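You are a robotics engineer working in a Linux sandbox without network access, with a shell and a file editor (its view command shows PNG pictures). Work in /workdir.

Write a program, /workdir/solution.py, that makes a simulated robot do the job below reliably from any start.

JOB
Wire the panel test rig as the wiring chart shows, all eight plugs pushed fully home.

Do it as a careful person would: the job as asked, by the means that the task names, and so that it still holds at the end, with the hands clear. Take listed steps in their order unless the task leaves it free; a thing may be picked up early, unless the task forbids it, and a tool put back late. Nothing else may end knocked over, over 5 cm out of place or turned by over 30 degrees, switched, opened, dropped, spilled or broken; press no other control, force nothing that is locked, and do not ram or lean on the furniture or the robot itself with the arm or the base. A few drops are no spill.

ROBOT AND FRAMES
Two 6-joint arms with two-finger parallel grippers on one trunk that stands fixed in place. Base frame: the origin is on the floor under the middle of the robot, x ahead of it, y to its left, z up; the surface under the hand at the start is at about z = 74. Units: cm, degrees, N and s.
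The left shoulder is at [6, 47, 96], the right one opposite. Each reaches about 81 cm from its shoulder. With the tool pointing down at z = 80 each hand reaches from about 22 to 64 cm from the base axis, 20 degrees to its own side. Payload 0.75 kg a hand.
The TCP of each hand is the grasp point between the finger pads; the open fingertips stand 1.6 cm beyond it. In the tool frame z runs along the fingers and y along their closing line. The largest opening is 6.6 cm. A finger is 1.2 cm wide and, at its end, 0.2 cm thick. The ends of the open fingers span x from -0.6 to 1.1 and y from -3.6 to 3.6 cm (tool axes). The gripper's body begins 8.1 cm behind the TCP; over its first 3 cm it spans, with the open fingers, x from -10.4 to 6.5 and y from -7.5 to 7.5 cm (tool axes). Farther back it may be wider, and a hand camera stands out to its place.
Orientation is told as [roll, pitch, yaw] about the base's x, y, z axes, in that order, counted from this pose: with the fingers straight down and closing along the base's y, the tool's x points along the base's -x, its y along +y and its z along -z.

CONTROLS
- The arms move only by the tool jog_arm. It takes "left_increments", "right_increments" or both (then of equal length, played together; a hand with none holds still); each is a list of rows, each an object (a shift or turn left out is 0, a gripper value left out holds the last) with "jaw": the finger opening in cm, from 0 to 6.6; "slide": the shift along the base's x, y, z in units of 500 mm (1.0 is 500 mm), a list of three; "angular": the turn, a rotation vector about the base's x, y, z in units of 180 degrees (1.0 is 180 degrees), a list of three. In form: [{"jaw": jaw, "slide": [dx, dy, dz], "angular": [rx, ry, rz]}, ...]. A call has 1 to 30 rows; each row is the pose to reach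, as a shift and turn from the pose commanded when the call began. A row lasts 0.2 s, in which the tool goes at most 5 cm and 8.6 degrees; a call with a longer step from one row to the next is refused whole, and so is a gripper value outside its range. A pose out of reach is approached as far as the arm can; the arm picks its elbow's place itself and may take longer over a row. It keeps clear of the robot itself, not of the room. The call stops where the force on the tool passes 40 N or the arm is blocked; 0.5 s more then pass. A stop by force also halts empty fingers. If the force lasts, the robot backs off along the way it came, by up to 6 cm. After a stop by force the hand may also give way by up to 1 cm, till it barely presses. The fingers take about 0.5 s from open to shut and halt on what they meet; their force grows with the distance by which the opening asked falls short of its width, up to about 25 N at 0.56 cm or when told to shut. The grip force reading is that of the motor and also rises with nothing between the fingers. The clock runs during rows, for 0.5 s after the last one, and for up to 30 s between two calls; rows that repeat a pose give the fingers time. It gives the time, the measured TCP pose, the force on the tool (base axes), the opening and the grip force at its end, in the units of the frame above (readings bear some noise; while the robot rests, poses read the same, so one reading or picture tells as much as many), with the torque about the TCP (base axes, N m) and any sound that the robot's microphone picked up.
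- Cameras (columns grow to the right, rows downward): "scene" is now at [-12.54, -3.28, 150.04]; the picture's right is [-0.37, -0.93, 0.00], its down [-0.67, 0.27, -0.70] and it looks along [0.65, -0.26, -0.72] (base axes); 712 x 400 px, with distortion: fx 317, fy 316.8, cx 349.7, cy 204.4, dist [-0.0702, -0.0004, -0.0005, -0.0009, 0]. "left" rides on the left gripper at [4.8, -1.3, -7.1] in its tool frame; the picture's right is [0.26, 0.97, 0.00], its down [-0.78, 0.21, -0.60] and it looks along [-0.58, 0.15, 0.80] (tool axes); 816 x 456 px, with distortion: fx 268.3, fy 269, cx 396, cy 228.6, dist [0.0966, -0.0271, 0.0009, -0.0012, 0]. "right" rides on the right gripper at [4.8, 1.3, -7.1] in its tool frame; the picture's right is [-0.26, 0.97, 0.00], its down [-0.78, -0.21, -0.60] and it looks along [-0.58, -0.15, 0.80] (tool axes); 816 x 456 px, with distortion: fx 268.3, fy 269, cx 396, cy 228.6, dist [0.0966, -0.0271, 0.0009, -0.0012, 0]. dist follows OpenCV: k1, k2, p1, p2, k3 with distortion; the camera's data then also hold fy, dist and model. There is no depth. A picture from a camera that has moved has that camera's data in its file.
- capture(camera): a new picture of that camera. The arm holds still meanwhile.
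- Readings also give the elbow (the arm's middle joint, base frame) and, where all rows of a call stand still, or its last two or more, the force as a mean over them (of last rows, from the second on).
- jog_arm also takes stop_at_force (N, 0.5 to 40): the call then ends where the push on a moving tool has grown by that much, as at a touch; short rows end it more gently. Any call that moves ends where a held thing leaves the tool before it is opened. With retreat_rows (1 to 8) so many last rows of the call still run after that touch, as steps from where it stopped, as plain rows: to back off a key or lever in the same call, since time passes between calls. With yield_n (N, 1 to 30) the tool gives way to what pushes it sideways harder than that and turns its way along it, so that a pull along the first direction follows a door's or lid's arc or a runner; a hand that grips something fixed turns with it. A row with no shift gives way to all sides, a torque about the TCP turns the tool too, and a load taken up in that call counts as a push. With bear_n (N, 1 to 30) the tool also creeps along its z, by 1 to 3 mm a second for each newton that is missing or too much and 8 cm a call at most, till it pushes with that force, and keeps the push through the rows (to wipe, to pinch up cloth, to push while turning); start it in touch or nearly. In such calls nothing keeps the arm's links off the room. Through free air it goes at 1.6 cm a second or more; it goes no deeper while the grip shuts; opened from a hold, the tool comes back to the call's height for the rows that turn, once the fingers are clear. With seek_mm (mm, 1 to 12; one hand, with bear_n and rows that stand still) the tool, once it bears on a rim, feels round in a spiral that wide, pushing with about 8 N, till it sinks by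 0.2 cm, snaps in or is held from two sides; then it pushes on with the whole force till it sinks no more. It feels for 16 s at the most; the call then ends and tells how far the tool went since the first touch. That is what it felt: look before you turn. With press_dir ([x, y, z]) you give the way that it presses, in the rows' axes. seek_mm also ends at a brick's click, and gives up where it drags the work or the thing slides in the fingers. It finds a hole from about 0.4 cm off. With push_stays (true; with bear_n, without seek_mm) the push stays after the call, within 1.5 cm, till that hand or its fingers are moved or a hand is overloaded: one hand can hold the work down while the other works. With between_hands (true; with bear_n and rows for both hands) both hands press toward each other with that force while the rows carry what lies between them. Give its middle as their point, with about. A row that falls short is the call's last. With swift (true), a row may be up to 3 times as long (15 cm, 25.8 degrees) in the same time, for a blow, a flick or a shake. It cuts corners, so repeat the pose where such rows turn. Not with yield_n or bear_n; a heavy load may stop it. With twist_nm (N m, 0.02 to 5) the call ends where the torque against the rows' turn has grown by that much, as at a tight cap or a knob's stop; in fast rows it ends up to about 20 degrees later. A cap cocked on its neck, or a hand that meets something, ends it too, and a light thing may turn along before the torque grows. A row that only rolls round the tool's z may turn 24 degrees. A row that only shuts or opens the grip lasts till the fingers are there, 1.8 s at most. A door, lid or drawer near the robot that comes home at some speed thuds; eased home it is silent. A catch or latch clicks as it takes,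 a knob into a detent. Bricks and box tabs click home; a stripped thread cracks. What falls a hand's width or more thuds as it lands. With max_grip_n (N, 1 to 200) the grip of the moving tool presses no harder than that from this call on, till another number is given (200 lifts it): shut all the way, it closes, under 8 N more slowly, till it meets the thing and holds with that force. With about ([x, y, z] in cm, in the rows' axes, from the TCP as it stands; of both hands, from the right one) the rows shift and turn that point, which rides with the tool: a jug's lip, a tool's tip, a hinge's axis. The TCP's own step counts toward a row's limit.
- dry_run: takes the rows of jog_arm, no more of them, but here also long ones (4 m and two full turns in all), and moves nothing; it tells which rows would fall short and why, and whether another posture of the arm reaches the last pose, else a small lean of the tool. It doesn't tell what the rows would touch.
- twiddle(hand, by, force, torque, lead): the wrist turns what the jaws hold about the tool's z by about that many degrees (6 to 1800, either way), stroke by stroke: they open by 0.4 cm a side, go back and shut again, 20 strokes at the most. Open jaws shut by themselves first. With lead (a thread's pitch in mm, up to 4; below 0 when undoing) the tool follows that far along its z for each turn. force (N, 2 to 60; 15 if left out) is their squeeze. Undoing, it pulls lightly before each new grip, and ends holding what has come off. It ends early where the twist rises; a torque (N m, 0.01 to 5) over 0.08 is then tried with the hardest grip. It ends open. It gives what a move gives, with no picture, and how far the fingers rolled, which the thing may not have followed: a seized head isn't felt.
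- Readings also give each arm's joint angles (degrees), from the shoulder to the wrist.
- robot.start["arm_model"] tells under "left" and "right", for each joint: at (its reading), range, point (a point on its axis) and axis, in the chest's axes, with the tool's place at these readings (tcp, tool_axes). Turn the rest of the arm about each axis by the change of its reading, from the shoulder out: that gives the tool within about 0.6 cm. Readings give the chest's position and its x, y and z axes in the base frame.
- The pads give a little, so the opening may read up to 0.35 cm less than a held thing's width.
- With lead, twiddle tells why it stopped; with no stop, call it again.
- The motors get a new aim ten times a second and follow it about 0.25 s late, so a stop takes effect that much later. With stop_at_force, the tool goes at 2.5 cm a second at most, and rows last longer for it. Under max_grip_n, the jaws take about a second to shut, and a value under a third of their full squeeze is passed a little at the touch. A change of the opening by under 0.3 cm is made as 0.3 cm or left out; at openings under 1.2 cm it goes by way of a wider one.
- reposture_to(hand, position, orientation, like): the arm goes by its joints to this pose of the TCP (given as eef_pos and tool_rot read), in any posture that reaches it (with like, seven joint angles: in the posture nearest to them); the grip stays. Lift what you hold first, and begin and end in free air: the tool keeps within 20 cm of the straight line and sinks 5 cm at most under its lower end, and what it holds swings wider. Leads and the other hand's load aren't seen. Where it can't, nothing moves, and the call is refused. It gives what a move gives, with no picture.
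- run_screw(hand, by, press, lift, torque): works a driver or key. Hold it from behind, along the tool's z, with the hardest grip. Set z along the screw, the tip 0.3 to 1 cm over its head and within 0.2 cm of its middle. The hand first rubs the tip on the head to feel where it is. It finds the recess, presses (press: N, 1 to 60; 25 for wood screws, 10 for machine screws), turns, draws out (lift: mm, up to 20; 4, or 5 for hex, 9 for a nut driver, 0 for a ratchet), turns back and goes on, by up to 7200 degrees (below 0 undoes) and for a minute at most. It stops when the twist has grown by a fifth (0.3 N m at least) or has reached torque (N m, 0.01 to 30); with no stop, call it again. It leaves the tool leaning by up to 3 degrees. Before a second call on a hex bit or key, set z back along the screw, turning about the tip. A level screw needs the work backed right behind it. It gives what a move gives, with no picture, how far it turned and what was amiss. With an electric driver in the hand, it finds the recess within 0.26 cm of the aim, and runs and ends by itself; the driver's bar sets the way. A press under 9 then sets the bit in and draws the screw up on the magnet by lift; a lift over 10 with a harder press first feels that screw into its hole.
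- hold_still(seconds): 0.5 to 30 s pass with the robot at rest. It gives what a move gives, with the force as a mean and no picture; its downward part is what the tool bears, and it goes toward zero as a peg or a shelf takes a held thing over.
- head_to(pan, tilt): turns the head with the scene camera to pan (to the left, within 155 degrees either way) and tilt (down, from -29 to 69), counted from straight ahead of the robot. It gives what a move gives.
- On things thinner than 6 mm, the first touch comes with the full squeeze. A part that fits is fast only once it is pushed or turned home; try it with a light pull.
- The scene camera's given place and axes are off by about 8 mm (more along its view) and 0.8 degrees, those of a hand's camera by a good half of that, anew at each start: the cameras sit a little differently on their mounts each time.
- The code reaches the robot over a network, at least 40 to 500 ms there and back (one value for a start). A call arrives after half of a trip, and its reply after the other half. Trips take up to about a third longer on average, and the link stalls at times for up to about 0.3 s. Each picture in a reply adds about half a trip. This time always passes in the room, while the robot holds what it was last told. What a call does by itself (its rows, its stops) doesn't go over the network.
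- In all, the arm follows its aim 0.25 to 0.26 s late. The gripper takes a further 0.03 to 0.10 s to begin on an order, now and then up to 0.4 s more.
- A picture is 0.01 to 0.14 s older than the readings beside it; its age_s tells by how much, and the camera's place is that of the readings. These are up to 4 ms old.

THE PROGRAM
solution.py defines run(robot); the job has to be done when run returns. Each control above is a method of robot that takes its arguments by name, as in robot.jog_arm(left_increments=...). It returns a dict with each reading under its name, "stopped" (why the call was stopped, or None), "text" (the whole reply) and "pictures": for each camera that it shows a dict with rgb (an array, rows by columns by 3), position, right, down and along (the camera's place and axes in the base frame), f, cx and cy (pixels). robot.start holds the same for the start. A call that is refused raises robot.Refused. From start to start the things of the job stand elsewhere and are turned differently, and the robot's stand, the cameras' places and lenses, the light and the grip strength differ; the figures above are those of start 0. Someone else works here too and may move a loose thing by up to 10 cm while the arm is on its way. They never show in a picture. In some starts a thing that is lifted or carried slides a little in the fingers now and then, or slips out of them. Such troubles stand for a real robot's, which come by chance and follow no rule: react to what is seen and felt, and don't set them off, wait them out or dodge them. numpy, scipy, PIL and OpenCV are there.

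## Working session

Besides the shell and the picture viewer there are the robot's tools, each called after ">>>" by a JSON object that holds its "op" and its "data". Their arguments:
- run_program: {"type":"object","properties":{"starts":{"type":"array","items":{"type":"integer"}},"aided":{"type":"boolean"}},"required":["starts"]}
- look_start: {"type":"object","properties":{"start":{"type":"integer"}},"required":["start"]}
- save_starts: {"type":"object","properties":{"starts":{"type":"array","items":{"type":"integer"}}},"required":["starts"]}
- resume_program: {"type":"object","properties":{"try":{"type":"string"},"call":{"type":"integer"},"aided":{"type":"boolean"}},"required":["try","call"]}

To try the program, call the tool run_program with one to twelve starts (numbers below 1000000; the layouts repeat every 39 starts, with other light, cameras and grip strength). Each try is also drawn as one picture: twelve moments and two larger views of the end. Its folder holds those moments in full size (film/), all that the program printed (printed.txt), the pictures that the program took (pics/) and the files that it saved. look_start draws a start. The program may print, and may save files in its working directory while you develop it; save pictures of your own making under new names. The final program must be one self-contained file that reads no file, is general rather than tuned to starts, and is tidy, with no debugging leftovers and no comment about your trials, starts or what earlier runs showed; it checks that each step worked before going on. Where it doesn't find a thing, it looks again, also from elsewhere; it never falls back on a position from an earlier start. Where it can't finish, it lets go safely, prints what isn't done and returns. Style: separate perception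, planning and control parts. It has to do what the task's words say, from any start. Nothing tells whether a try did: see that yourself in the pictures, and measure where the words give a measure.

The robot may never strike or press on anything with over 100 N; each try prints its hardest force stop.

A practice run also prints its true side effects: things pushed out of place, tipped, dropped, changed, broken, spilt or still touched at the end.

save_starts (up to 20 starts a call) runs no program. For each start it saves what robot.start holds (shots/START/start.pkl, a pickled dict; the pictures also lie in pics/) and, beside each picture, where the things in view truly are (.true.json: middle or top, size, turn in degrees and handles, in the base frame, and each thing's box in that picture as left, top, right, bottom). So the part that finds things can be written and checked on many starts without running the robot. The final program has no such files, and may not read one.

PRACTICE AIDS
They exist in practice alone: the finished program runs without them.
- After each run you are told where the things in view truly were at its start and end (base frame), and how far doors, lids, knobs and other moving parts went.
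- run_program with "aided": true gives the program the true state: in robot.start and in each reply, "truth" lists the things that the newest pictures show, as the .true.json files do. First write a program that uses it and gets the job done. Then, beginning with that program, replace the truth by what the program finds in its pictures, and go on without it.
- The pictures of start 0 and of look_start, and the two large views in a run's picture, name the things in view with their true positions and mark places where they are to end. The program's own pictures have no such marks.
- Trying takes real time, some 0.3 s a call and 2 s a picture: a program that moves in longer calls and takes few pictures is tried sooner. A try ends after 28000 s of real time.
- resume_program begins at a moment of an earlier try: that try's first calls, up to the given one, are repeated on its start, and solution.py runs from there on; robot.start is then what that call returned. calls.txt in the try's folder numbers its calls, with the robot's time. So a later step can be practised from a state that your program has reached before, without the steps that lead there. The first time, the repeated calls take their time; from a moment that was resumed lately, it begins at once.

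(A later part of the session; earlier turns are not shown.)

```bash
cd /workdir && sed -n 1060,1480p solution.py
```

```text
        try:
            reply = self.robot.jog_arm(**{f"{self.side}_increments": rows}, **options)
        except self.robot.Refused as refusal:
            raise Setback(f"a move was refused: {refusal}") from refusal
        self.readings.update(reply)
        self.snapped |= "snap" in str(reply.get("heard"))
        return reply

    def follow(self, tools, jaw=None, pace=3.0):
        """Goes through tool poses (as they are to read) at so many cm a row, easing in and out."""
        corners = np.array([np.zeros(6)] + [offset(tool, self.tool) for tool in tools])
        legs = np.diff(corners, axis=0)
        lengths = np.maximum(np.linalg.norm(legs[:, 3:], axis=1) / pace, np.linalg.norm(legs[:, :3], axis=1) / 0.11)
        way = np.r_[0, np.cumsum(lengths + 1e-6)]
        shares = np.linspace(0, 1, int(np.ceil(way[-1] * 1.25 + 2)))[1:]
        shares = np.r_[shares - 0.25 * np.sin(2 * np.pi * shares) / (2 * np.pi), 1]
        steps = np.stack([np.interp(shares * way[-1], way, column) for column in corners.T], 1)
        done = np.eye(4)
        for begin in range(0, len(steps), 30):
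            part = [nudged(np.eye(4), step) for step in steps[begin:begin + 30]]
            stopped = self.jog([offset(pose, done) for pose in part], jaw)["stopped"]
            if stopped:
                raise Setback(stopped)
            done = part[-1]

    def reading_for(self, fingers):
        tool, margin = self.calibration.reading_for(self.side, fingers, self.joints)
        if margin < 0:
            raise Setback(f"a pose is out of the {self.side} hand's reach")
        return tool

    def move(self, *targets, **options):
        """Takes the fingers through true poses in the rig's frame."""
        self.follow([self.reading_for(target) for target in targets], **options)

    def settle(self, target, **options):
        """Comes to a pose, and again where friction has held a joint back."""
        for _ in range(4):
            self.move(target, **options)
            if apart(self.fingers, target) < 0.5:
                break

    def run_up(self, target):
        """Backs off and comes to a pose along x, so that friction holds each joint the same way every time."""
        tool = self.reading_for(target)
        joints, _ = self.arm.solve(tool, self.joints)
        back, _ = self.arm.solve(shifted(tool, -2.0 * self.calibration.rig[:3, 0]), joints)
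        sweep = np.sign(joints - back) * np.maximum(np.abs(joints - back), self.PLAY)
        self.follow([self.arm.chain(joints - sweep)[0], tool], pace=1.0)

    def grip(self, jaw):
        self.jog([np.zeros(6)] * 2, jaw)

    def spring(self, force):
        """The step of the command with which the soft joints push toward the boxes with this force."""
        _, axes, points = self.arm.chain(self.joints)
        slopes = np.c_[axes, np.cross(axes, self.tool[:3, 3] - points)].T
        return slopes @ (slopes[3:].T @ self.calibration.rig[:3, 0] * force / 100 / self.STIFFNESS)

    def press(self, home, tip):
        """Pushes a plug straight in, ever harder till it snaps in; eases off and tells how far short of home it stays.

        Home is where the fingers then are; tip is how far short of that they stay if the plug misses its socket.
        """
        aim, along = self.reading_for(home), self.calibration.rig[:3, 0]
        load, gained, miss = 0.0, 0.0, offset(aim, self.tool)
        while not self.snapped and load < self.HARDEST_PUSH:
            short, push = miss[3:] @ along, -self.read("force") @ along
            at_mouth = short > tip - 0.25
            if short < -0.15 or push > self.HARDEST_PUSH or (at_mouth and load > 12):
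                break
            steering = np.r_[0.5 * miss[:3], gained * along + 1.5 * at_mouth * (miss[3:] - short * along)]
            step = self.spring(self.PUSH_STEP) + steering
            stopped = self.jog([step / 2, step, step])["stopped"]
            load, miss = load + self.PUSH_STEP, offset(aim, self.tool)
            gained = np.clip(short - miss[3:] @ along, 0, 0.3)
            if stopped:
                load = 0.0
                break
        self.jog([-self.spring(load) * share for share in (0.35, 0.7, 1, 1)])
        self.calibration.doubt_rig(0.1 + max(-miss[3:] @ along, 0))
        return miss[3:] @ along

    def bear_down(self, force):
        """Presses straight down, lightly at first, and stays so till the hand is moved again."""
        for push in (force / 4, force, force):
            stopped = self.jog([np.zeros(6)] * 9, bear_n=push, press_dir=[0, 0, -1], push_stays=True)["stopped"]
            if push == force and not stopped:
                break

    def draw_back(self, distance):
        """Goes straight away from the boxes; each joint first takes up its play."""
        here = self.arm.chain(self.joints)[0]
        way = self.arm.solve(shifted(here, -distance * self.calibration.rig[:3, 0]), self.joints)[0] - self.joints
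        begin = self.joints + 0.7 * self.PLAY * np.sign(way)
        self.jog([offset(self.arm.chain(begin + share * way)[0], here) for share in np.linspace(0, 1, 6)])

    def picture(self):
        """A picture, posed by the arm's readings."""
        view = View(self.robot.capture(camera=self.side)["pictures"][self.side], self.gap)
        view.mask_fingers(self.mount)
        view.pose = self.fingers @ self.mount
        return view

    def look(self, plugs):
        """A picture whose pose is refined by the box fronts; plugs are those that may hide them."""
        view = self.picture()
        for slide, enough in ((0, 0.8), (1.0, 0.6)):
            self.calibration.doubt_rig(slide)
            likeness, ink = self.locate(view, self.tool, self.joints, plugs)
            if likeness > enough or ink < 2:
                return view
        raise RigMoved("the rig is not where it was")

    def locate(self, view, tool, joints, plugs):
        """Matches a view with the box fronts and learns from it; gives the likeness and the ink seen."""
        self.calibration.age(self.side, apart(tool, self.last_look))
        self.last_look = tool
        expected, _, doubt = self.calibration.expect(self.side, tool, joints)
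        camera, covariance, likeness, ink, view.located = self.fronts.match(view, expected, doubt, solids_of(plugs))
        view.pose = camera if view.located else expected
        if view.located:
            self.calibration.learn(self.side, tool, joints, camera, covariance)
        return likeness, ink


class Job:
    """Looks, plans one move, carries it out and checks it, till every socket holds its plug."""

    CARRY = 7.0               # the height above the board of a plug on its way
    HOME = 0.2                # the widest gap between a plug and its box that counts as home
    HOLDING_FORCE = 22.0      # N, with which the free hand presses the rig down
    MOST_PUSHES = 4           # on one plug
    MOST_MOVES = 18           # with one lead
    MOST_SETBACKS = 8         # with one lead

    def __init__(self, robot):
        readings, fronts = dict(robot.start), Fronts()
        self.search_about = posed((50, -12, 75))  # the bench before the robot
        self.stances = itertools.cycle(((35, 93, -20), (37, 89, -28), (40, 95, -20)))  # x, z and pitch for the search
        self.calibration = Calibration({side: Arm(robot.start, side) for side in SIDES}, self.search_about)
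        self.hands = {side: Hand(robot, side, readings, self.calibration, fronts) for side in SIDES}
        self.planner = Planner(self.calibration)
        self.rig_known = self.rig_slides = False
        self.last_survey = Survey()
        self.plugged = {}            # by colour and end: the move that filled the socket, with the plug as it sits
        self.pushes_due = Counter()  # for those sockets whose plugs have not been heard to snap in
        self.checked = set()         # the sockets that were looked at after the last move
        self.moves, self.setbacks = Counter(), Counter()

    @property
    def in_sockets(self):
        return [(move.colour, move.plug) for move in self.plugged.values()]

    def open_ends(self, colour):
        return [end for end in (0, 1) if (colour, end) not in self.plugged]

    def is_home(self, colour, end):
        socket = colour, end
        return socket in self.plugged and self.pushes_due[socket] <= 0 and -self.plugged[socket].plug[0, 3] < self.HOME

    # ---- Looking ---------------------------------------------------------------------

    def find_rig(self):
        """Locates the rig, and measures each camera's seat and each arm's errors against it."""
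        self.calibration.start_over(self.search_about)
        x, z, pitch = next(self.stances)
        self.hands["left"].follow([posed((36, 24, 98), pitch=-20) @ FINGERS_DOWN], jaw=WIDE_OPEN)
        for side, places, yaw in (("right", (-10, -24), 0), ("left", (7, 17), -15)):
            hand, views = self.hands[side], []
            for y in places:
                hand.follow([posed((x, y, z), pitch=pitch, yaw=yaw) @ FINGERS_DOWN], jaw=WIDE_OPEN)
                views.append((hand.picture(), hand.tool, hand.joints))
            self.calibration.mounts[side] = fit_mount([view for view, _, _ in views], side)
            for view, tool, joints in views + views[:1]:
                if not view.located:
                    view.mask_fingers(hand.mount)
                    hand.locate(view, tool, joints, self.in_sockets)
            if not any(view.located for view, _, _ in views):
                raise RigMoved(f"the {side} camera does not find the rig")
            self.park(hand)
        self.rig_known, self.search_about = True, self.calibration.rig

    def park(self, hand, x=-20.0, aside=20.0):
        """Takes a hand up to its own side, from where it overlooks the board."""
        y = SIDES[hand.side] * aside - self.calibration.rig[1, 3]
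        target = posed((x, y, 31), pitch=-7, yaw=-8 * SIDES[hand.side]) @ FINGERS_DOWN
        if apart(target, hand.fingers) > 2:
            hand.move(target, jaw=WIDE_OPEN)

    def survey(self, colours):
        """Looks over the board till the loose plugs of these colours are all found."""
        survey = self.last_survey = Survey()
        for x, aside in ((-20, 20), (-14, 12), (-27, 16), (-18, 32)):
            for hand in self.hands.values():
                self.park(hand, x, aside)
                survey.add(BoardMap(hand.look(self.in_sockets), self.in_sockets))
                self.park(hand)
            if all(len(survey.loose(colour)) >= len(self.open_ends(colour)) for colour in colours):
                break
        return survey

    def look_at_held(self, hand, move):
        """Looks at the socket and at how the plug now sits between the fingers."""
        view = hand.look(self.in_sockets + [(move.colour, hand.fingers @ hand.held)])
        pose, quality = fit_held(view, hand.mount, move.colour, hand.held)
        hand.held = pose if quality > 0.5 else hand.held
        slip = offset(grip_pose(move.lean) @ hand.held @ MIDDLE, MIDDLE)
        if quality < 0.5 or np.linalg.norm(slip[:3]) > np.radians(18) or np.linalg.norm(slip[3:]) > 0.95:
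            raise Setback(f"the {move.colour} plug has slid in the fingers")

    def inspect(self, move):
        """Looks at a plug in its socket and notes how it sits, or that it has come out."""
        hand, socket = self.hands[move.side], (move.colour, move.end)
        self.checked.add(socket)
        for away in ((-2.5, 0, 7), (-5, 0, 9)):
            hand.move(shifted(move.goal @ grip_pose(move.lean), away))
            view = hand.look(self.in_sockets)
            pose, quality = fit_plugged(view, move.colour, move.goal)
            if view.located and quality > 0.7 and pose[0, 3] < self.HOME:
                self.plugged[socket] = move._replace(plug=pose)
                return
        self.park(hand)
        if len(self.survey([]).loose(move.colour)) > len(self.open_ends(move.colour)):
            del self.plugged[socket]

    # ---- One move --------------------------------------------------------------------

    def take(self, hand, move):
        """Looks closely at a plug and picks it off the board."""
        hand.move(move.plug @ hover_pose(move.lean), jaw=WIDE_OPEN)
        board = BoardMap(hand.look(self.in_sockets), self.in_sockets)
        plug = board.plug_near(move.colour, (move.plug @ MIDDLE)[:3, 3])
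        if not plug:
            raise Setback(f"the {move.colour} plug is not where it was")
        self.grasp(hand, move._replace(plug=lying(move.colour, *plug.pose[:2, 3], heading(plug.pose))))

    def grasp(self, hand, move):
        target, hand.snapped = move.plug @ grip_pose(move.lean), False
        for height, pace in ((2.0, 2.0), (0.6, 1.0)):
            hand.move(shifted(target, [0, 0, height]), jaw=KINDS[move.colour].width + 2.0, pace=pace)
        hand.settle(target, pace=0.6)
        hand.grip(0)
        self.check_grip(hand, move.colour)
        hand.held = between_fingers(inverse(hand.fingers) @ move.plug)

    @staticmethod
    def check_grip(hand, colour):
        if not -0.3 < hand.gap - KINDS[colour].width < 0.1:
            raise Setback(f"the fingers do not hold the {colour} plug")

    def carry(self, hand, colour, goal):
        """Lifts the plug over the other leads and brings it down to a goal."""
        start = hand.fingers @ hand.held
        way = [shifted(pose, [0, 0, self.CARRY - pose[2, 3]]) for pose in (start, goal)]
        hand.move(*(pose @ inverse(hand.held) for pose in (shifted(start, [0, 0, 3]), *way, goal)), pace=2.5)
        self.check_grip(hand, colour)

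    def lay_down(self, hand, colour, goal):
        self.carry(hand, colour, shifted(goal, [0, 0, 1.5]))
        hand.move(shifted(goal, [0, 0, 0.1]) @ inverse(hand.held), pace=0.7)
        self.let_go(hand, KINDS[colour].width + 2.0)

    @staticmethod
    def let_go(hand, jaw):
        hand.grip(jaw)
        hand.move(shifted(hand.fingers, [-0.7, 0, 3]), shifted(hand.fingers, [-2.5, 0, 7]), pace=2.0)

    @contextmanager
    def holding_rig(self, move):
        """Once the rig has given way to a push, the free hand presses it down while a plug goes in."""
        hand = next(hand for side, hand in self.hands.items() if side != move.side)
        spot = self.planner.foothold(hand.side, move.goal, self.last_survey) if self.rig_slides else None
        try:
            if spot is not None:
                hand.move(shifted(spot, [0, 0, 10]), shifted(spot, [0, 0, 2]), jaw=0)
                hand.move(shifted(spot, [0, 0, 0.5]), pace=0.7)
                hand.bear_down(self.HOLDING_FORCE)
            yield
        finally:
            if spot is not None:
                self.clear(hand)

    def push_home(self, hand, move, tip):
        """Presses a held plug toward its seat; if the fingers get there, lets go of it and tells so."""
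        short, socket = hand.press(move.goal @ inverse(hand.held), tip), (move.colour, move.end)
        self.rig_slides |= short < -0.25 or (short < -0.1 and not hand.snapped)
        if socket not in self.plugged:
            if not hand.snapped and short > 0.1:
                return False
            self.pushes_due[socket] = self.MOST_PUSHES
        self.plugged[socket] = move._replace(plug=shifted(move.goal, [0 if hand.snapped else -0.4, 0, 0]))
        self.let_go(hand, KINDS[move.colour].width + 1.5)
        self.pushes_due[socket] = 0 if hand.snapped else self.pushes_due[socket] - 1
        return True

    def plug_in(self, hand, move):
        """Lines a held plug up with its socket and pushes it in, if need be more than once."""
        tip = KINDS[move.colour].tip[0]

        def short_by(distance):
            return shifted(move.goal, [-distance, 0, 0]) @ inverse(hand.held)

        with self.holding_rig(move):
            for _ in range(self.MOST_PUSHES):
                hand.run_up(short_by(tip + 1.2))
                self.look_at_held(hand, move)
                hand.run_up(short_by(tip + 0.7))
                for distance in (0.35, 0.1, -0.2):
                    hand.move(short_by(tip + distance), pace=0.2)
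                if self.push_home(hand, move, tip):
                    return
                hand.draw_back(2.0)
                self.check_grip(hand, move.colour)
        raise Setback(f"the {move.colour} plug does not go into {CHART[move.colour][move.end][0]}")

    def carry_out(self, move):
        """Takes a loose plug to its goal; after a setback it is put back where it lay."""
        hand = self.hands[move.side]
        self.take(hand, move)
        try:
            if move.end is None:
                self.lay_down(hand, move.colour, move.goal)
            else:
                self.carry(hand, move.colour, shifted(move.goal, [-KINDS[move.colour].tip[0] - 3, 0, 0]))
                self.plug_in(hand, move)
        except Setback:
            if abs(hand.gap - KINDS[move.colour].width) < 0.3 and (move.colour, move.end) not in self.plugged:
                hand.draw_back(2.0)
                self.lay_down(hand, move.colour, move.plug)
            raise

    def push_again(self, move):
        """Takes hold of a plug that stands out of its socket and pushes it home."""
        hand, self.rig_slides = self.hands[move.side], True
        self.survey([])
        with self.holding_rig(move):
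            hand.move(shifted(move.plug @ grip_pose(move.lean), [-2.5, 0, 7]), jaw=WIDE_OPEN)
            hand.look(self.in_sockets)
            self.grasp(hand, move)
            self.push_home(hand, move, KINDS[move.colour].tip[0] + 1)

    # ---- The whole -------------------------------------------------------------------

    def next_move(self, colour, ends):
        survey, open_ends = self.survey([colour]), self.open_ends(colour)
        plugs = dict(zip(open_ends, survey.loose(colour, len(open_ends))))
        if len(plugs) < len(open_ends):
            raise Setback(f"a {colour} plug is not to be seen")
        move = self.planner.next_move(colour, [plugs.get(0), plugs.get(1)], ends, survey)
        if move is None:
            raise Setback(f"the {colour} lead cannot be reached")
        return move

    def advance(self, colour, ends):
        """Makes one move toward having these ends of a lead home."""
        self.moves[colour] += 1
        self.checked.clear()
        half_in = [end for end in ends if (colour, end) in self.plugged and not self.is_home(colour, end)]
        move = self.plugged[colour, half_in[0]] if half_in else self.next_move(colour, ends)
        try:
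            (self.push_again if half_in else self.carry_out)(move)
        except Setback:
            self.planner.avoid(move)
            raise
        if move.end is not None:
            self.inspect(move)
        self.park(self.hands[move.side])

    def clear(self, hand):
        """Takes an empty hand up and away from the rig."""
        rise = max(14 - hand.fingers[2, 3], 0)
        hand.follow([shifted(hand.tool, [-0.3 * rise, 0, rise])], pace=2.0)
        self.park(hand)

    def withdraw(self):
        """Opens the fingers and takes both hands clear of the rig."""
        for hand in self.hands.values():
            try:
                hand.grip(min(hand.gap + 1.5, WIDE_OPEN))
                self.clear(hand)
            except Setback as reason:
                print(f"While clearing the {hand.side} hand: {reason}.")

    def wire(self):
        stages = None
        while sum(self.setbacks.values()) < 3 * self.MOST_SETBACKS:
            colour = None
            try:
                if not self.rig_known:
                    self.find_rig()
                stages = stages or work_order(self.survey(CHART))
                due = [(colour, ends) for colour, ends in stages if not all(self.is_home(colour, end) for end in ends)
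                       and self.moves[colour] < self.MOST_MOVES and self.setbacks[colour] < self.MOST_SETBACKS]
                unchecked = [move for socket, move in self.plugged.items() if socket not in self.checked]
                if due:
                    colour, ends = due[0]
                    self.advance(colour, ends)
                elif unchecked:
                    self.inspect(move := unchecked[0])
                    self.park(self.hands[move.side])
                else:
                    break
            except (Setback, np.linalg.LinAlgError) as reason:
                print(f"Setback: {reason}.")
                self.setbacks[colour] += 1
                self.rig_known &= not isinstance(reason, RigMoved)
                self.withdraw()


def run(robot):
    job = Job(robot)
    job.wire()
    missing = [f"{colour} plug in {name}" for colour, ends in CHART.items() for end, (name, _) in enumerate(ends)
               if not job.is_home(colour, end)]
    print("Not done: " + ", ".join(missing) + "." if missing else "All eight plugs are home.")
```

>>> {"op": "run_program", "data": {"starts": [106,107,108,109,110,111,112,113], "aided": false}}

```text
start 106: the program ran to its end; ended at 603 s after 341 calls; force stops 0; side effects: none; picture: runs/026_start106/film.png
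truly, at the start (base frame, cm): blue signal lead middle [33.7, 20.0, 75.3]; blue plug middle [44.0, 24.2, 75.6], turned -92.0 degrees; blue plug middle [43.8, 15.2, 75.6], turned -91.0 degrees; red power lead middle [33.2, 2.0, 75.3]; red plug middle [43.6, 6.2, 75.6], turned -92.0 degrees; red plug middle [43.3, -2.8, 75.6], turned -91.0 degrees; white lamp lead middle [32.8, -16.0, 75.3]; white plug middle [43.1, -11.8, 75.6], turned -92.0 degrees; white plug middle [42.8, -20.8, 75.6], turned -91.0 degrees; yellow keypad lead middle [32.3, -34.0, 75.3]; yellow plug middle [42.9, -29.8, 75.6], turned -92.0 degrees; yellow plug middle [42.6, -38.8, 75.6], turned -91.0 degrees; panel test rig middle [42.1, -7.2, 78.3], turned -91.0 degrees; wiring chart middle [71.7, -14.8, 87.3], turned -87.0 degrees
truly, at the end (base frame, cm): blue signal lead middle [39.7, -17.3, 76.5]; blue plug middle [49.7, -9.3, 78.2], turned -91.0 degrees; blue plug middle [49.2, -25.4, 78.2], turned -92.0 degrees; red power lead middle [40.7, 11.0, 76.4]; red plug middle [50.4, 20.0, 78.2], turned -90.0 degrees; red plug middle [50.0, 1.6, 78.2], turned -92.0 degrees; white lamp lead middle [39.7, -23.1, 76.6]; white plug middle [49.5, -14.6, 78.2], turned -91.0 degrees; white plug middle [49.1, -32.4, 78.2], turned -91.0 degrees; yellow keypad lead middle [40.1, 3.4, 76.5]; yellow plug middle [50.4, 10.0, 78.2], turned -91.0 degrees; yellow plug middle [50.1, -3.6, 78.2], turned -91.0 degrees; panel test rig middle [42.2, -7.2, 78.3], turned -91.0 degrees
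All eight plugs are home.

start 107: the program ran to its end; ended at 756 s after 359 calls; force stops 0; side effects: none; picture: runs/026_start107/film.png
truly, at the start (base frame, cm): blue signal lead middle [33.5, 25.6, 75.3]; blue plug middle [43.6, 30.1, 75.6], turned -90.0 degrees; blue plug middle [43.6, 21.1, 75.6], turned -90.0 degrees; red power lead middle [33.4, 7.6, 75.3]; red plug middle [43.6, 12.1, 75.6], turned -90.0 degrees; red plug middle [43.6, 3.1, 75.6], turned -90.0 degrees; white lamp lead middle [33.4, -10.4, 75.3]; white plug middle [43.6, -5.9, 75.6], turned -90.0 degrees; white plug middle [43.5, -14.9, 75.6], turned -90.0 degrees; yellow keypad lead middle [33.3, -28.4, 75.3]; yellow plug middle [43.8, -23.9, 75.6], turned -90.0 degrees; yellow plug middle [43.7, -32.9, 75.6], turned -90.0 degrees; panel test rig middle [42.5, -1.4, 78.3], turned -90.0 degrees
truly, at the end (base frame, cm): blue signal lead middle [40.4, -11.6, 76.5]; blue plug middle [50.1, -3.2, 78.2], turned -90.0 degrees; blue plug middle [50.1, -19.4, 78.2], turned -90.0 degrees; red power lead middle [40.7, 16.8, 76.4]; red plug middle [50.2, 26.0, 78.2], turned -89.0 degrees; red plug middle [50.2, 7.6, 78.2], turned -90.0 degrees; white lamp lead middle [40.5, -17.3, 76.6]; white plug middle [50.1, -8.6, 78.2], turned -90.0 degrees; white plug middle [50.1, -26.4, 78.2], turned -90.0 degrees; yellow keypad lead middle [40.2, 9.3, 76.6]; yellow plug middle [50.4, 16.1, 78.2], turned -90.0 degrees; yellow plug middle [50.4, 2.4, 78.2], turned -90.0 degrees; panel test rig middle [42.6, -1.4, 78.3], turned -90.0 degrees
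All eight plugs are home.

start 108: the program ran to its end; ended at 693 s after 390 calls; force stops 0; side effects: none; picture: runs/026_start108/film.png
truly, at the start (base frame, cm): blue signal lead middle [38.5, 10.5, 75.3]; blue plug middle [48.8, 14.7, 75.6], turned -92.0 degrees; blue plug middle [48.5, 5.7, 75.6], turned -92.0 degrees; red power lead middle [38.0, -7.5, 75.3]; red plug middle [48.3, -3.3, 75.6], turned -92.0 degrees; red plug middle [48.1, -12.3, 75.6], turned -92.0 degrees; white lamp lead middle [37.5, -25.5, 75.3]; white plug middle [47.8, -21.3, 75.6], turned -92.0 degrees; white plug middle [47.5, -30.3, 75.6], turned -92.0 degrees; yellow keypad lead middle [37.0, -43.5, 75.3]; yellow plug middle [47.5, -39.3, 75.6], turned -92.0 degrees; yellow plug middle [47.3, -48.3, 75.6], turned -92.0 degrees; panel test rig middle [46.9, -16.8, 78.3], turned -92.0 degrees
truly, at the end (base frame, cm): blue signal lead middle [45.2, -26.9, 76.5]; blue plug middle [55.0, -18.9, 78.2], turned -91.0 degrees; blue plug middle [54.8, -35.1, 78.2], turned -91.0 degrees; red power lead middle [45.8, 1.3, 76.3]; red plug middle [55.5, 10.4, 78.2], turned -90.0 degrees; red plug middle [55.2, -8.1, 78.2], turned -91.0 degrees; white lamp lead middle [45.1, -32.9, 76.8]; white plug middle [54.9, -24.3, 78.2], turned -91.0 degrees; white plug middle [54.6, -42.1, 78.3], turned -91.0 degrees; yellow keypad lead middle [45.3, -6.2, 76.7]; yellow plug middle [55.5, 0.4, 78.2], turned -91.0 degrees; yellow plug middle [55.4, -13.3, 78.2], turned -91.0 degrees; panel test rig middle [47.5, -17.0, 78.3], turned -91.0 degrees
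All eight plugs are home.

start 109: the program ran to its end; ended at 608 s after 357 calls; force stops 0; side effects: none; picture: runs/026_start109/film.png
truly, at the start (base frame, cm): blue signal lead middle [38.0, 10.6, 75.3]; blue plug middle [48.3, 14.9, 75.6], turned -91.0 degrees; blue plug middle [48.2, 5.9, 75.6], turned -91.0 degrees; red power lead middle [37.8, -7.5, 75.3]; red plug middle [48.0, -3.1, 75.6], turned -91.0 degrees; red plug middle [47.9, -12.1, 75.6], turned -91.0 degrees; white lamp lead middle [37.5, -25.4, 75.3]; white plug middle [47.7, -21.1, 75.6], turned -91.0 degrees; white plug middle [47.6, -30.1, 75.6], turned -91.0 degrees; yellow keypad lead middle [37.2, -43.4, 75.3]; yellow plug middle [47.7, -39.1, 75.6], turned -91.0 degrees; yellow plug middle [47.5, -48.1, 75.6], turned -91.0 degrees; panel test rig middle [46.7, -16.6, 78.3], turned -91.0 degrees
truly, at the end (base frame, cm): blue signal lead middle [44.4, -26.7, 76.5]; blue plug middle [54.3, -18.5, 78.2], turned -90.0 degrees; blue plug middle [54.1, -34.7, 78.2], turned -91.0 degrees; red power lead middle [45.1, 1.7, 76.4]; red plug middle [54.8, 10.8, 78.2], turned -91.0 degrees; red plug middle [54.5, -7.7, 78.2], turned -91.0 degrees; white lamp lead middle [44.4, -32.4, 76.6]; white plug middle [54.2, -23.9, 78.2], turned -91.0 degrees; white plug middle [53.9, -41.7, 78.2], turned -91.0 degrees; yellow keypad lead middle [44.6, -5.9, 76.7]; yellow plug middle [54.9, 0.8, 78.2], turned -91.0 degrees; yellow plug middle [54.7, -12.9, 78.2], turned -91.0 degrees; panel test rig middle [46.8, -16.6, 78.3], turned -91.0 degrees
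All eight plugs are home.

start 110: the program ran to its end; ended at 616 s after 341 calls; force stops 0; side effects: none; picture: runs/026_start110/film.png
truly, at the start (base frame, cm): blue signal lead middle [29.9, 16.1, 75.3]; blue plug middle [40.2, 20.4, 75.6], turned -91.0 degrees; blue plug middle [40.0, 11.4, 75.6], turned -91.0 degrees; red power lead middle [29.5, -1.9, 75.3]; red plug middle [39.8, 2.4, 75.6], turned -91.0 degrees; red plug middle [39.6, -6.6, 75.6], turned -91.0 degrees; white lamp lead middle [29.0, -19.8, 75.3]; white plug middle [39.3, -15.6, 75.6], turned -91.0 degrees; white plug middle [39.1, -24.6, 75.6], turned -91.0 degrees; yellow keypad lead middle [28.6, -37.8, 75.3]; yellow plug middle [39.1, -33.6, 75.6], turned -91.0 degrees; yellow plug middle [38.9, -42.6, 75.6], turned -91.0 degrees; panel test rig middle [38.4, -11.1, 78.3], turned -91.0 degrees; wiring chart middle [68.2, -4.0, 87.3], turned -86.0 degrees
truly, at the end (base frame, cm): blue signal lead middle [36.0, -21.2, 76.5]; blue plug middle [45.9, -13.1, 78.2], turned -91.0 degrees; blue plug middle [45.5, -29.3, 78.2], turned -91.0 degrees; red power lead middle [36.9, 7.1, 76.4]; red plug middle [46.7, 16.2, 78.2], turned -91.0 degrees; red plug middle [46.2, -2.3, 78.2], turned -92.0 degrees; white lamp lead middle [36.0, -27.0, 76.7]; white plug middle [45.8, -18.5, 78.2], turned -91.0 degrees; white plug middle [45.4, -36.3, 78.2], turned -91.0 degrees; yellow keypad lead middle [36.3, -0.5, 76.5]; yellow plug middle [46.7, 6.2, 78.2], turned -91.0 degrees; yellow plug middle [46.3, -7.5, 78.2], turned -92.0 degrees; panel test rig middle [38.4, -11.1, 78.3], turned -91.0 degrees
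All eight plugs are home.

start 111: the program ran to its end; ended at 588 s after 345 calls; force stops 0; side effects: none; picture: runs/026_start111/film.png
truly, at the start (base frame, cm): blue signal lead middle [32.8, 4.2, 75.3]; blue plug middle [43.0, 8.8, 75.6], turned -90.0 degrees; blue plug middle [43.0, -0.2, 75.6], turned -90.0 degrees; red power lead middle [32.9, -13.8, 75.3]; red plug middle [43.1, -9.2, 75.6], turned -90.0 degrees; red plug middle [43.1, -18.2, 75.6], turned -90.0 degrees; white lamp lead middle [32.9, -31.8, 75.3]; white plug middle [43.1, -27.2, 75.6], turned -90.0 degrees; white plug middle [43.1, -36.2, 75.6], turned -90.0 degrees; yellow keypad lead middle [33.0, -49.8, 75.3]; yellow plug middle [43.4, -45.2, 75.6], turned -90.0 degrees; yellow plug middle [43.4, -54.2, 75.6], turned -90.0 degrees; panel test rig middle [42.0, -22.7, 78.3], turned -90.0 degrees; wiring chart middle [71.2, -24.3, 87.3], turned -91.0 degrees
truly, at the end (base frame, cm): blue signal lead middle [39.9, -32.8, 76.5]; blue plug middle [49.6, -24.5, 78.2], turned -89.0 degrees; blue plug middle [49.6, -40.7, 78.2], turned -92.0 degrees; red power lead middle [40.0, -4.4, 76.5]; red plug middle [49.6, 4.8, 78.2], turned -89.0 degrees; red plug middle [49.6, -13.7, 78.2], turned -90.0 degrees; white lamp lead middle [40.0, -38.7, 76.8]; white plug middle [49.6, -29.9, 78.2], turned -90.0 degrees; white plug middle [49.7, -47.7, 78.3], turned -90.0 degrees; yellow keypad lead middle [39.7, -12.2, 76.5]; yellow plug middle [49.8, -5.2, 78.2], turned -90.0 degrees; yellow plug middle [49.8, -18.9, 78.2], turned -90.0 degrees; panel test rig middle [42.1, -22.7, 78.3], turned -90.0 degrees
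All eight plugs are home.

start 112: the program ran to its end; ended at 554 s after 340 calls; force stops 0; side effects: none; picture: runs/026_start112/film.png
truly, at the start (base frame, cm): blue signal lead middle [28.1, 16.2, 75.3]; blue plug middle [38.4, 20.5, 75.6], turned -91.0 degrees; blue plug middle [38.2, 11.5, 75.6], turned -91.0 degrees; red power lead middle [27.8, -1.8, 75.3]; red plug middle [38.1, 2.5, 75.6], turned -91.0 degrees; red plug middle [37.9, -6.5, 75.6], turned -91.0 degrees; white lamp lead middle [27.4, -19.8, 75.3]; white plug middle [37.7, -15.5, 75.6], turned -91.0 degrees; white plug middle [37.5, -24.5, 75.6], turned -91.0 degrees; yellow keypad lead middle [27.0, -37.8, 75.3]; yellow plug middle [37.5, -33.5, 75.6], turned -91.0 degrees; yellow plug middle [37.3, -42.5, 75.6], turned -91.0 degrees; panel test rig middle [36.7, -11.0, 78.3], turned -91.0 degrees; wiring chart middle [69.1, -5.4, 87.3], turned -95.0 degrees
truly, at the end (base frame, cm): blue signal lead middle [34.3, -21.0, 76.5]; blue plug middle [44.3, -13.0, 78.2], turned -91.0 degrees; blue plug middle [43.9, -29.1, 78.2], turned -92.0 degrees; red power lead middle [35.2, 7.3, 76.4]; red plug middle [44.9, 16.3, 78.2], turned -90.0 degrees; red plug middle [44.5, -2.2, 78.2], turned -92.0 degrees; white lamp lead middle [34.3, -26.9, 76.6]; white plug middle [44.1, -18.4, 78.1], turned -91.0 degrees; white plug middle [43.8, -36.2, 78.2], turned -91.0 degrees; yellow keypad lead middle [34.6, -0.4, 76.5]; yellow plug middle [44.9, 6.3, 78.2], turned -91.0 degrees; yellow plug middle [44.6, -7.4, 78.2], turned -91.0 degrees; panel test rig middle [36.8, -11.0, 78.3], turned -91.0 degrees
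All eight plugs are home.

start 113: the program ran to its end; ended at 651 s after 365 calls; force stops 0; side effects: none; picture: runs/026_start113/film.png
truly, at the start (base frame, cm): blue signal lead middle [28.7, 14.5, 75.3]; blue plug middle [38.8, 19.0, 75.6], turned -90.0 degrees; blue plug middle [38.8, 10.0, 75.6], turned -90.0 degrees; red power lead middle [28.7, -3.5, 75.3]; red plug middle [38.9, 1.0, 75.6], turned -90.0 degrees; red plug middle [38.9, -8.0, 75.6], turned -90.0 degrees; white lamp lead middle [28.7, -21.5, 75.3]; white plug middle [38.8, -17.0, 75.6], turned -90.0 degrees; white plug middle [38.8, -26.0, 75.6], turned -90.0 degrees; yellow keypad lead middle [28.7, -39.5, 75.3]; yellow plug middle [39.1, -35.0, 75.6], turned -90.0 degrees; yellow plug middle [39.1, -44.0, 75.6], turned -90.0 degrees; panel test rig middle [37.8, -12.5, 78.3], turned -90.0 degrees; wiring chart middle [66.8, -7.4, 87.3], turned -86.0 degrees
truly, at the end (base frame, cm): blue signal lead middle [35.7, -22.7, 76.5]; blue plug middle [45.4, -14.3, 78.2], turned -90.0 degrees; blue plug middle [45.4, -30.5, 78.2], turned -90.0 degrees; red power lead middle [35.9, 5.7, 76.4]; red plug middle [45.4, 15.0, 78.2], turned -90.0 degrees; red plug middle [45.4, -3.5, 78.2], turned -90.0 degrees; white lamp lead middle [35.8, -28.4, 76.6]; white plug middle [45.4, -19.7, 78.2], turned -90.0 degrees; white plug middle [45.4, -37.5, 78.2], turned -90.0 degrees; yellow keypad lead middle [35.5, -1.8, 76.7]; yellow plug middle [45.6, 5.0, 78.2], turned -90.0 degrees; yellow plug middle [45.7, -8.7, 78.2], turned -90.0 degrees; panel test rig middle [37.9, -12.5, 78.3], turned -90.0 degrees
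All eight plugs are home.
```

View /workdir/runs/026_start108/film.png

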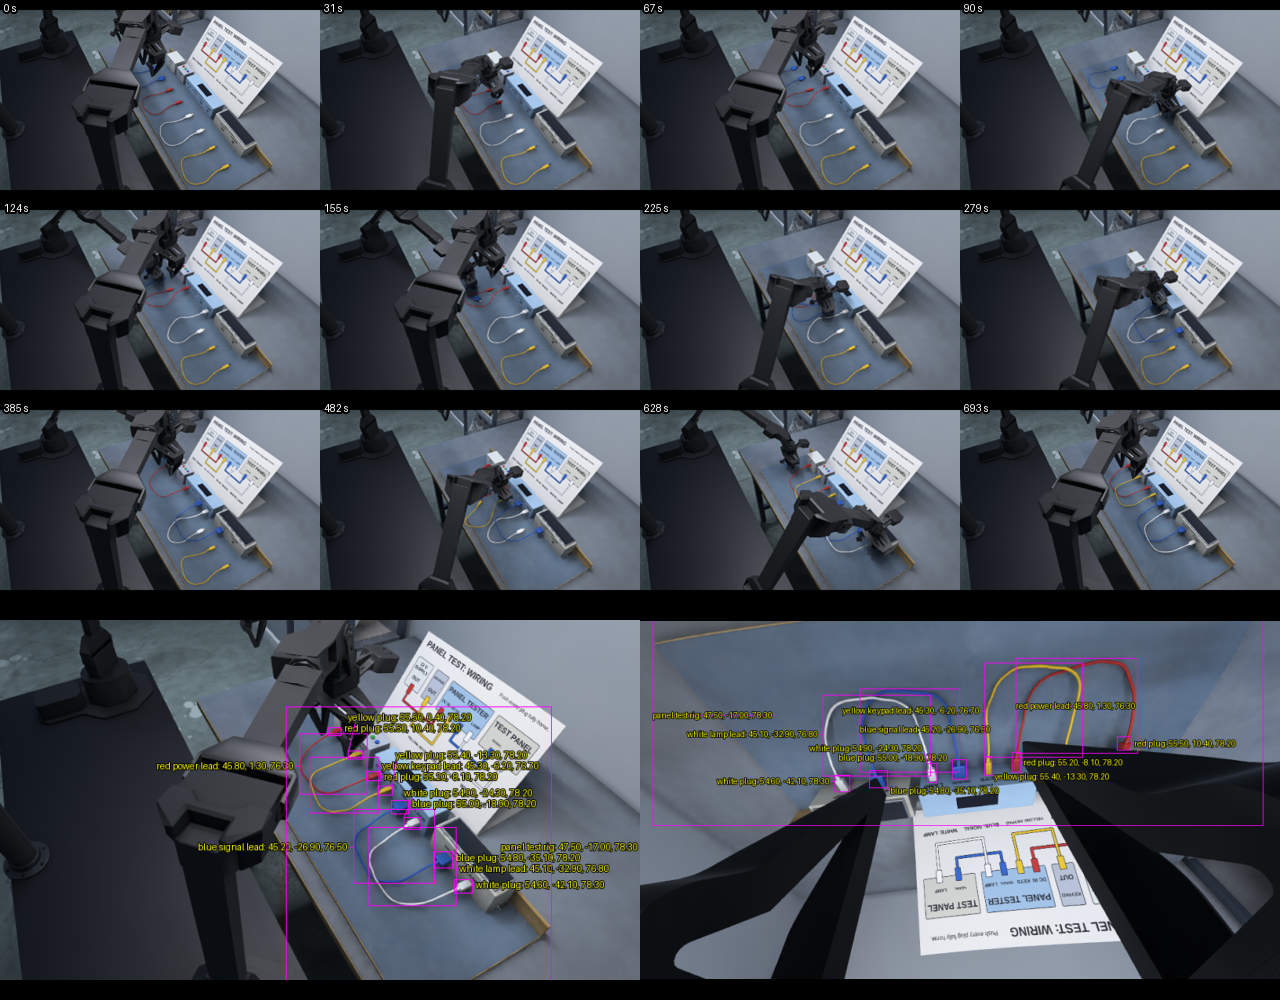

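```bash
cd /workdir && ls runs/026_start108 && head -c 1500 runs/026_start108/calls.txt && for d in runs/026_*; do echo $d $(grep -ci snap $d/calls.txt); done
```

```text
calls.txt
film
film.png
pics
printed.txt
solution.py
1 2.2 s jog_arm
2 4.9 s jog_arm
3 5.1 s capture
4 7.5 s jog_arm
5 7.7 s capture
6 14.8 s jog_arm
7 17.5 s jog_arm
8 17.6 s capture
9 19.6 s jog_arm
10 19.8 s capture
11 23.8 s jog_arm
12 23.9 s capture
13 24.7 s capture
14 25.7 s capture
15 26.6 s capture
16 31.0 s jog_arm
17 31.1 s capture
18 33.7 s jog_arm
19 35.2 s jog_arm
20 36.7 s jog_arm
21 38.0 s jog_arm
22 40.8 s jog_arm
23 42.7 s jog_arm
24 42.9 s capture
25 45.4 s jog_arm
26 47.1 s jog_arm
27 48.6 s jog_arm
28 50.3 s jog_arm
29 51.5 s jog_arm
30 52.8 s jog_arm
31 54.1 s jog_arm
32 55.4 s jog_arm
33 56.6 s jog_arm
34 58.1 s jog_arm
35 59.8 s jog_arm
36 61.9 s jog_arm
37 63.2 s jog_arm
38 63.3 s capture
39 67.1 s jog_arm
40 67.3 s capture
41 68.1 s capture
42 72.5 s jog_arm
43 72.7 s capture
44 75.4 s jog_arm
45 76.8 s jog_arm
46 78.3 s jog_arm
47 79.8 s jog_arm
48 81.1 s jog_arm
49 83.5 s jog_arm
50 85.2 s jog_arm
51 85.4 s capture
52 88.2 s jog_arm
53 89.7 s jog_arm
54 91.2 s jog_arm
55 92.7 s jog_arm
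56 94.0 s jog_arm
57 95.2 s jog_arm
58 96.5 s jog_arm
59 97.8 s jog_arm
60 99.0 s jog_arm
61 100.3 s jog_arm
62 101.8 s jog_arm
63 103.9 s jog_arm
64 106.0 s jog_arm
65 107.9 s jog_arm
66 108.0 s capture
67 111.7 s jog_arm
68 111.8 s capture
69 112.7 s capture
70 117.4 s jog_arm
71 117.6 s capture
72 120.0 s jog_arm
73 121.5 s jog_arm
74 123.0 s jog_arm
75 124.3 s jog_arm
76 128.0 s jog_arm
77 129.6 s jog_arm
78 130.9 s jog_arm
79 133.0 s jog_arm
80 137.1 s jog_arm
81 137.2 s capture
82 138.1 s capture
83 142.4 s jog_aruns/026_start106 0
runs/026_start107 0
runs/026_start108 0
runs/026_start109 0
runs/026_start110 0
runs/026_start111 0
runs/026_start112 0
runs/026_start113 0
```

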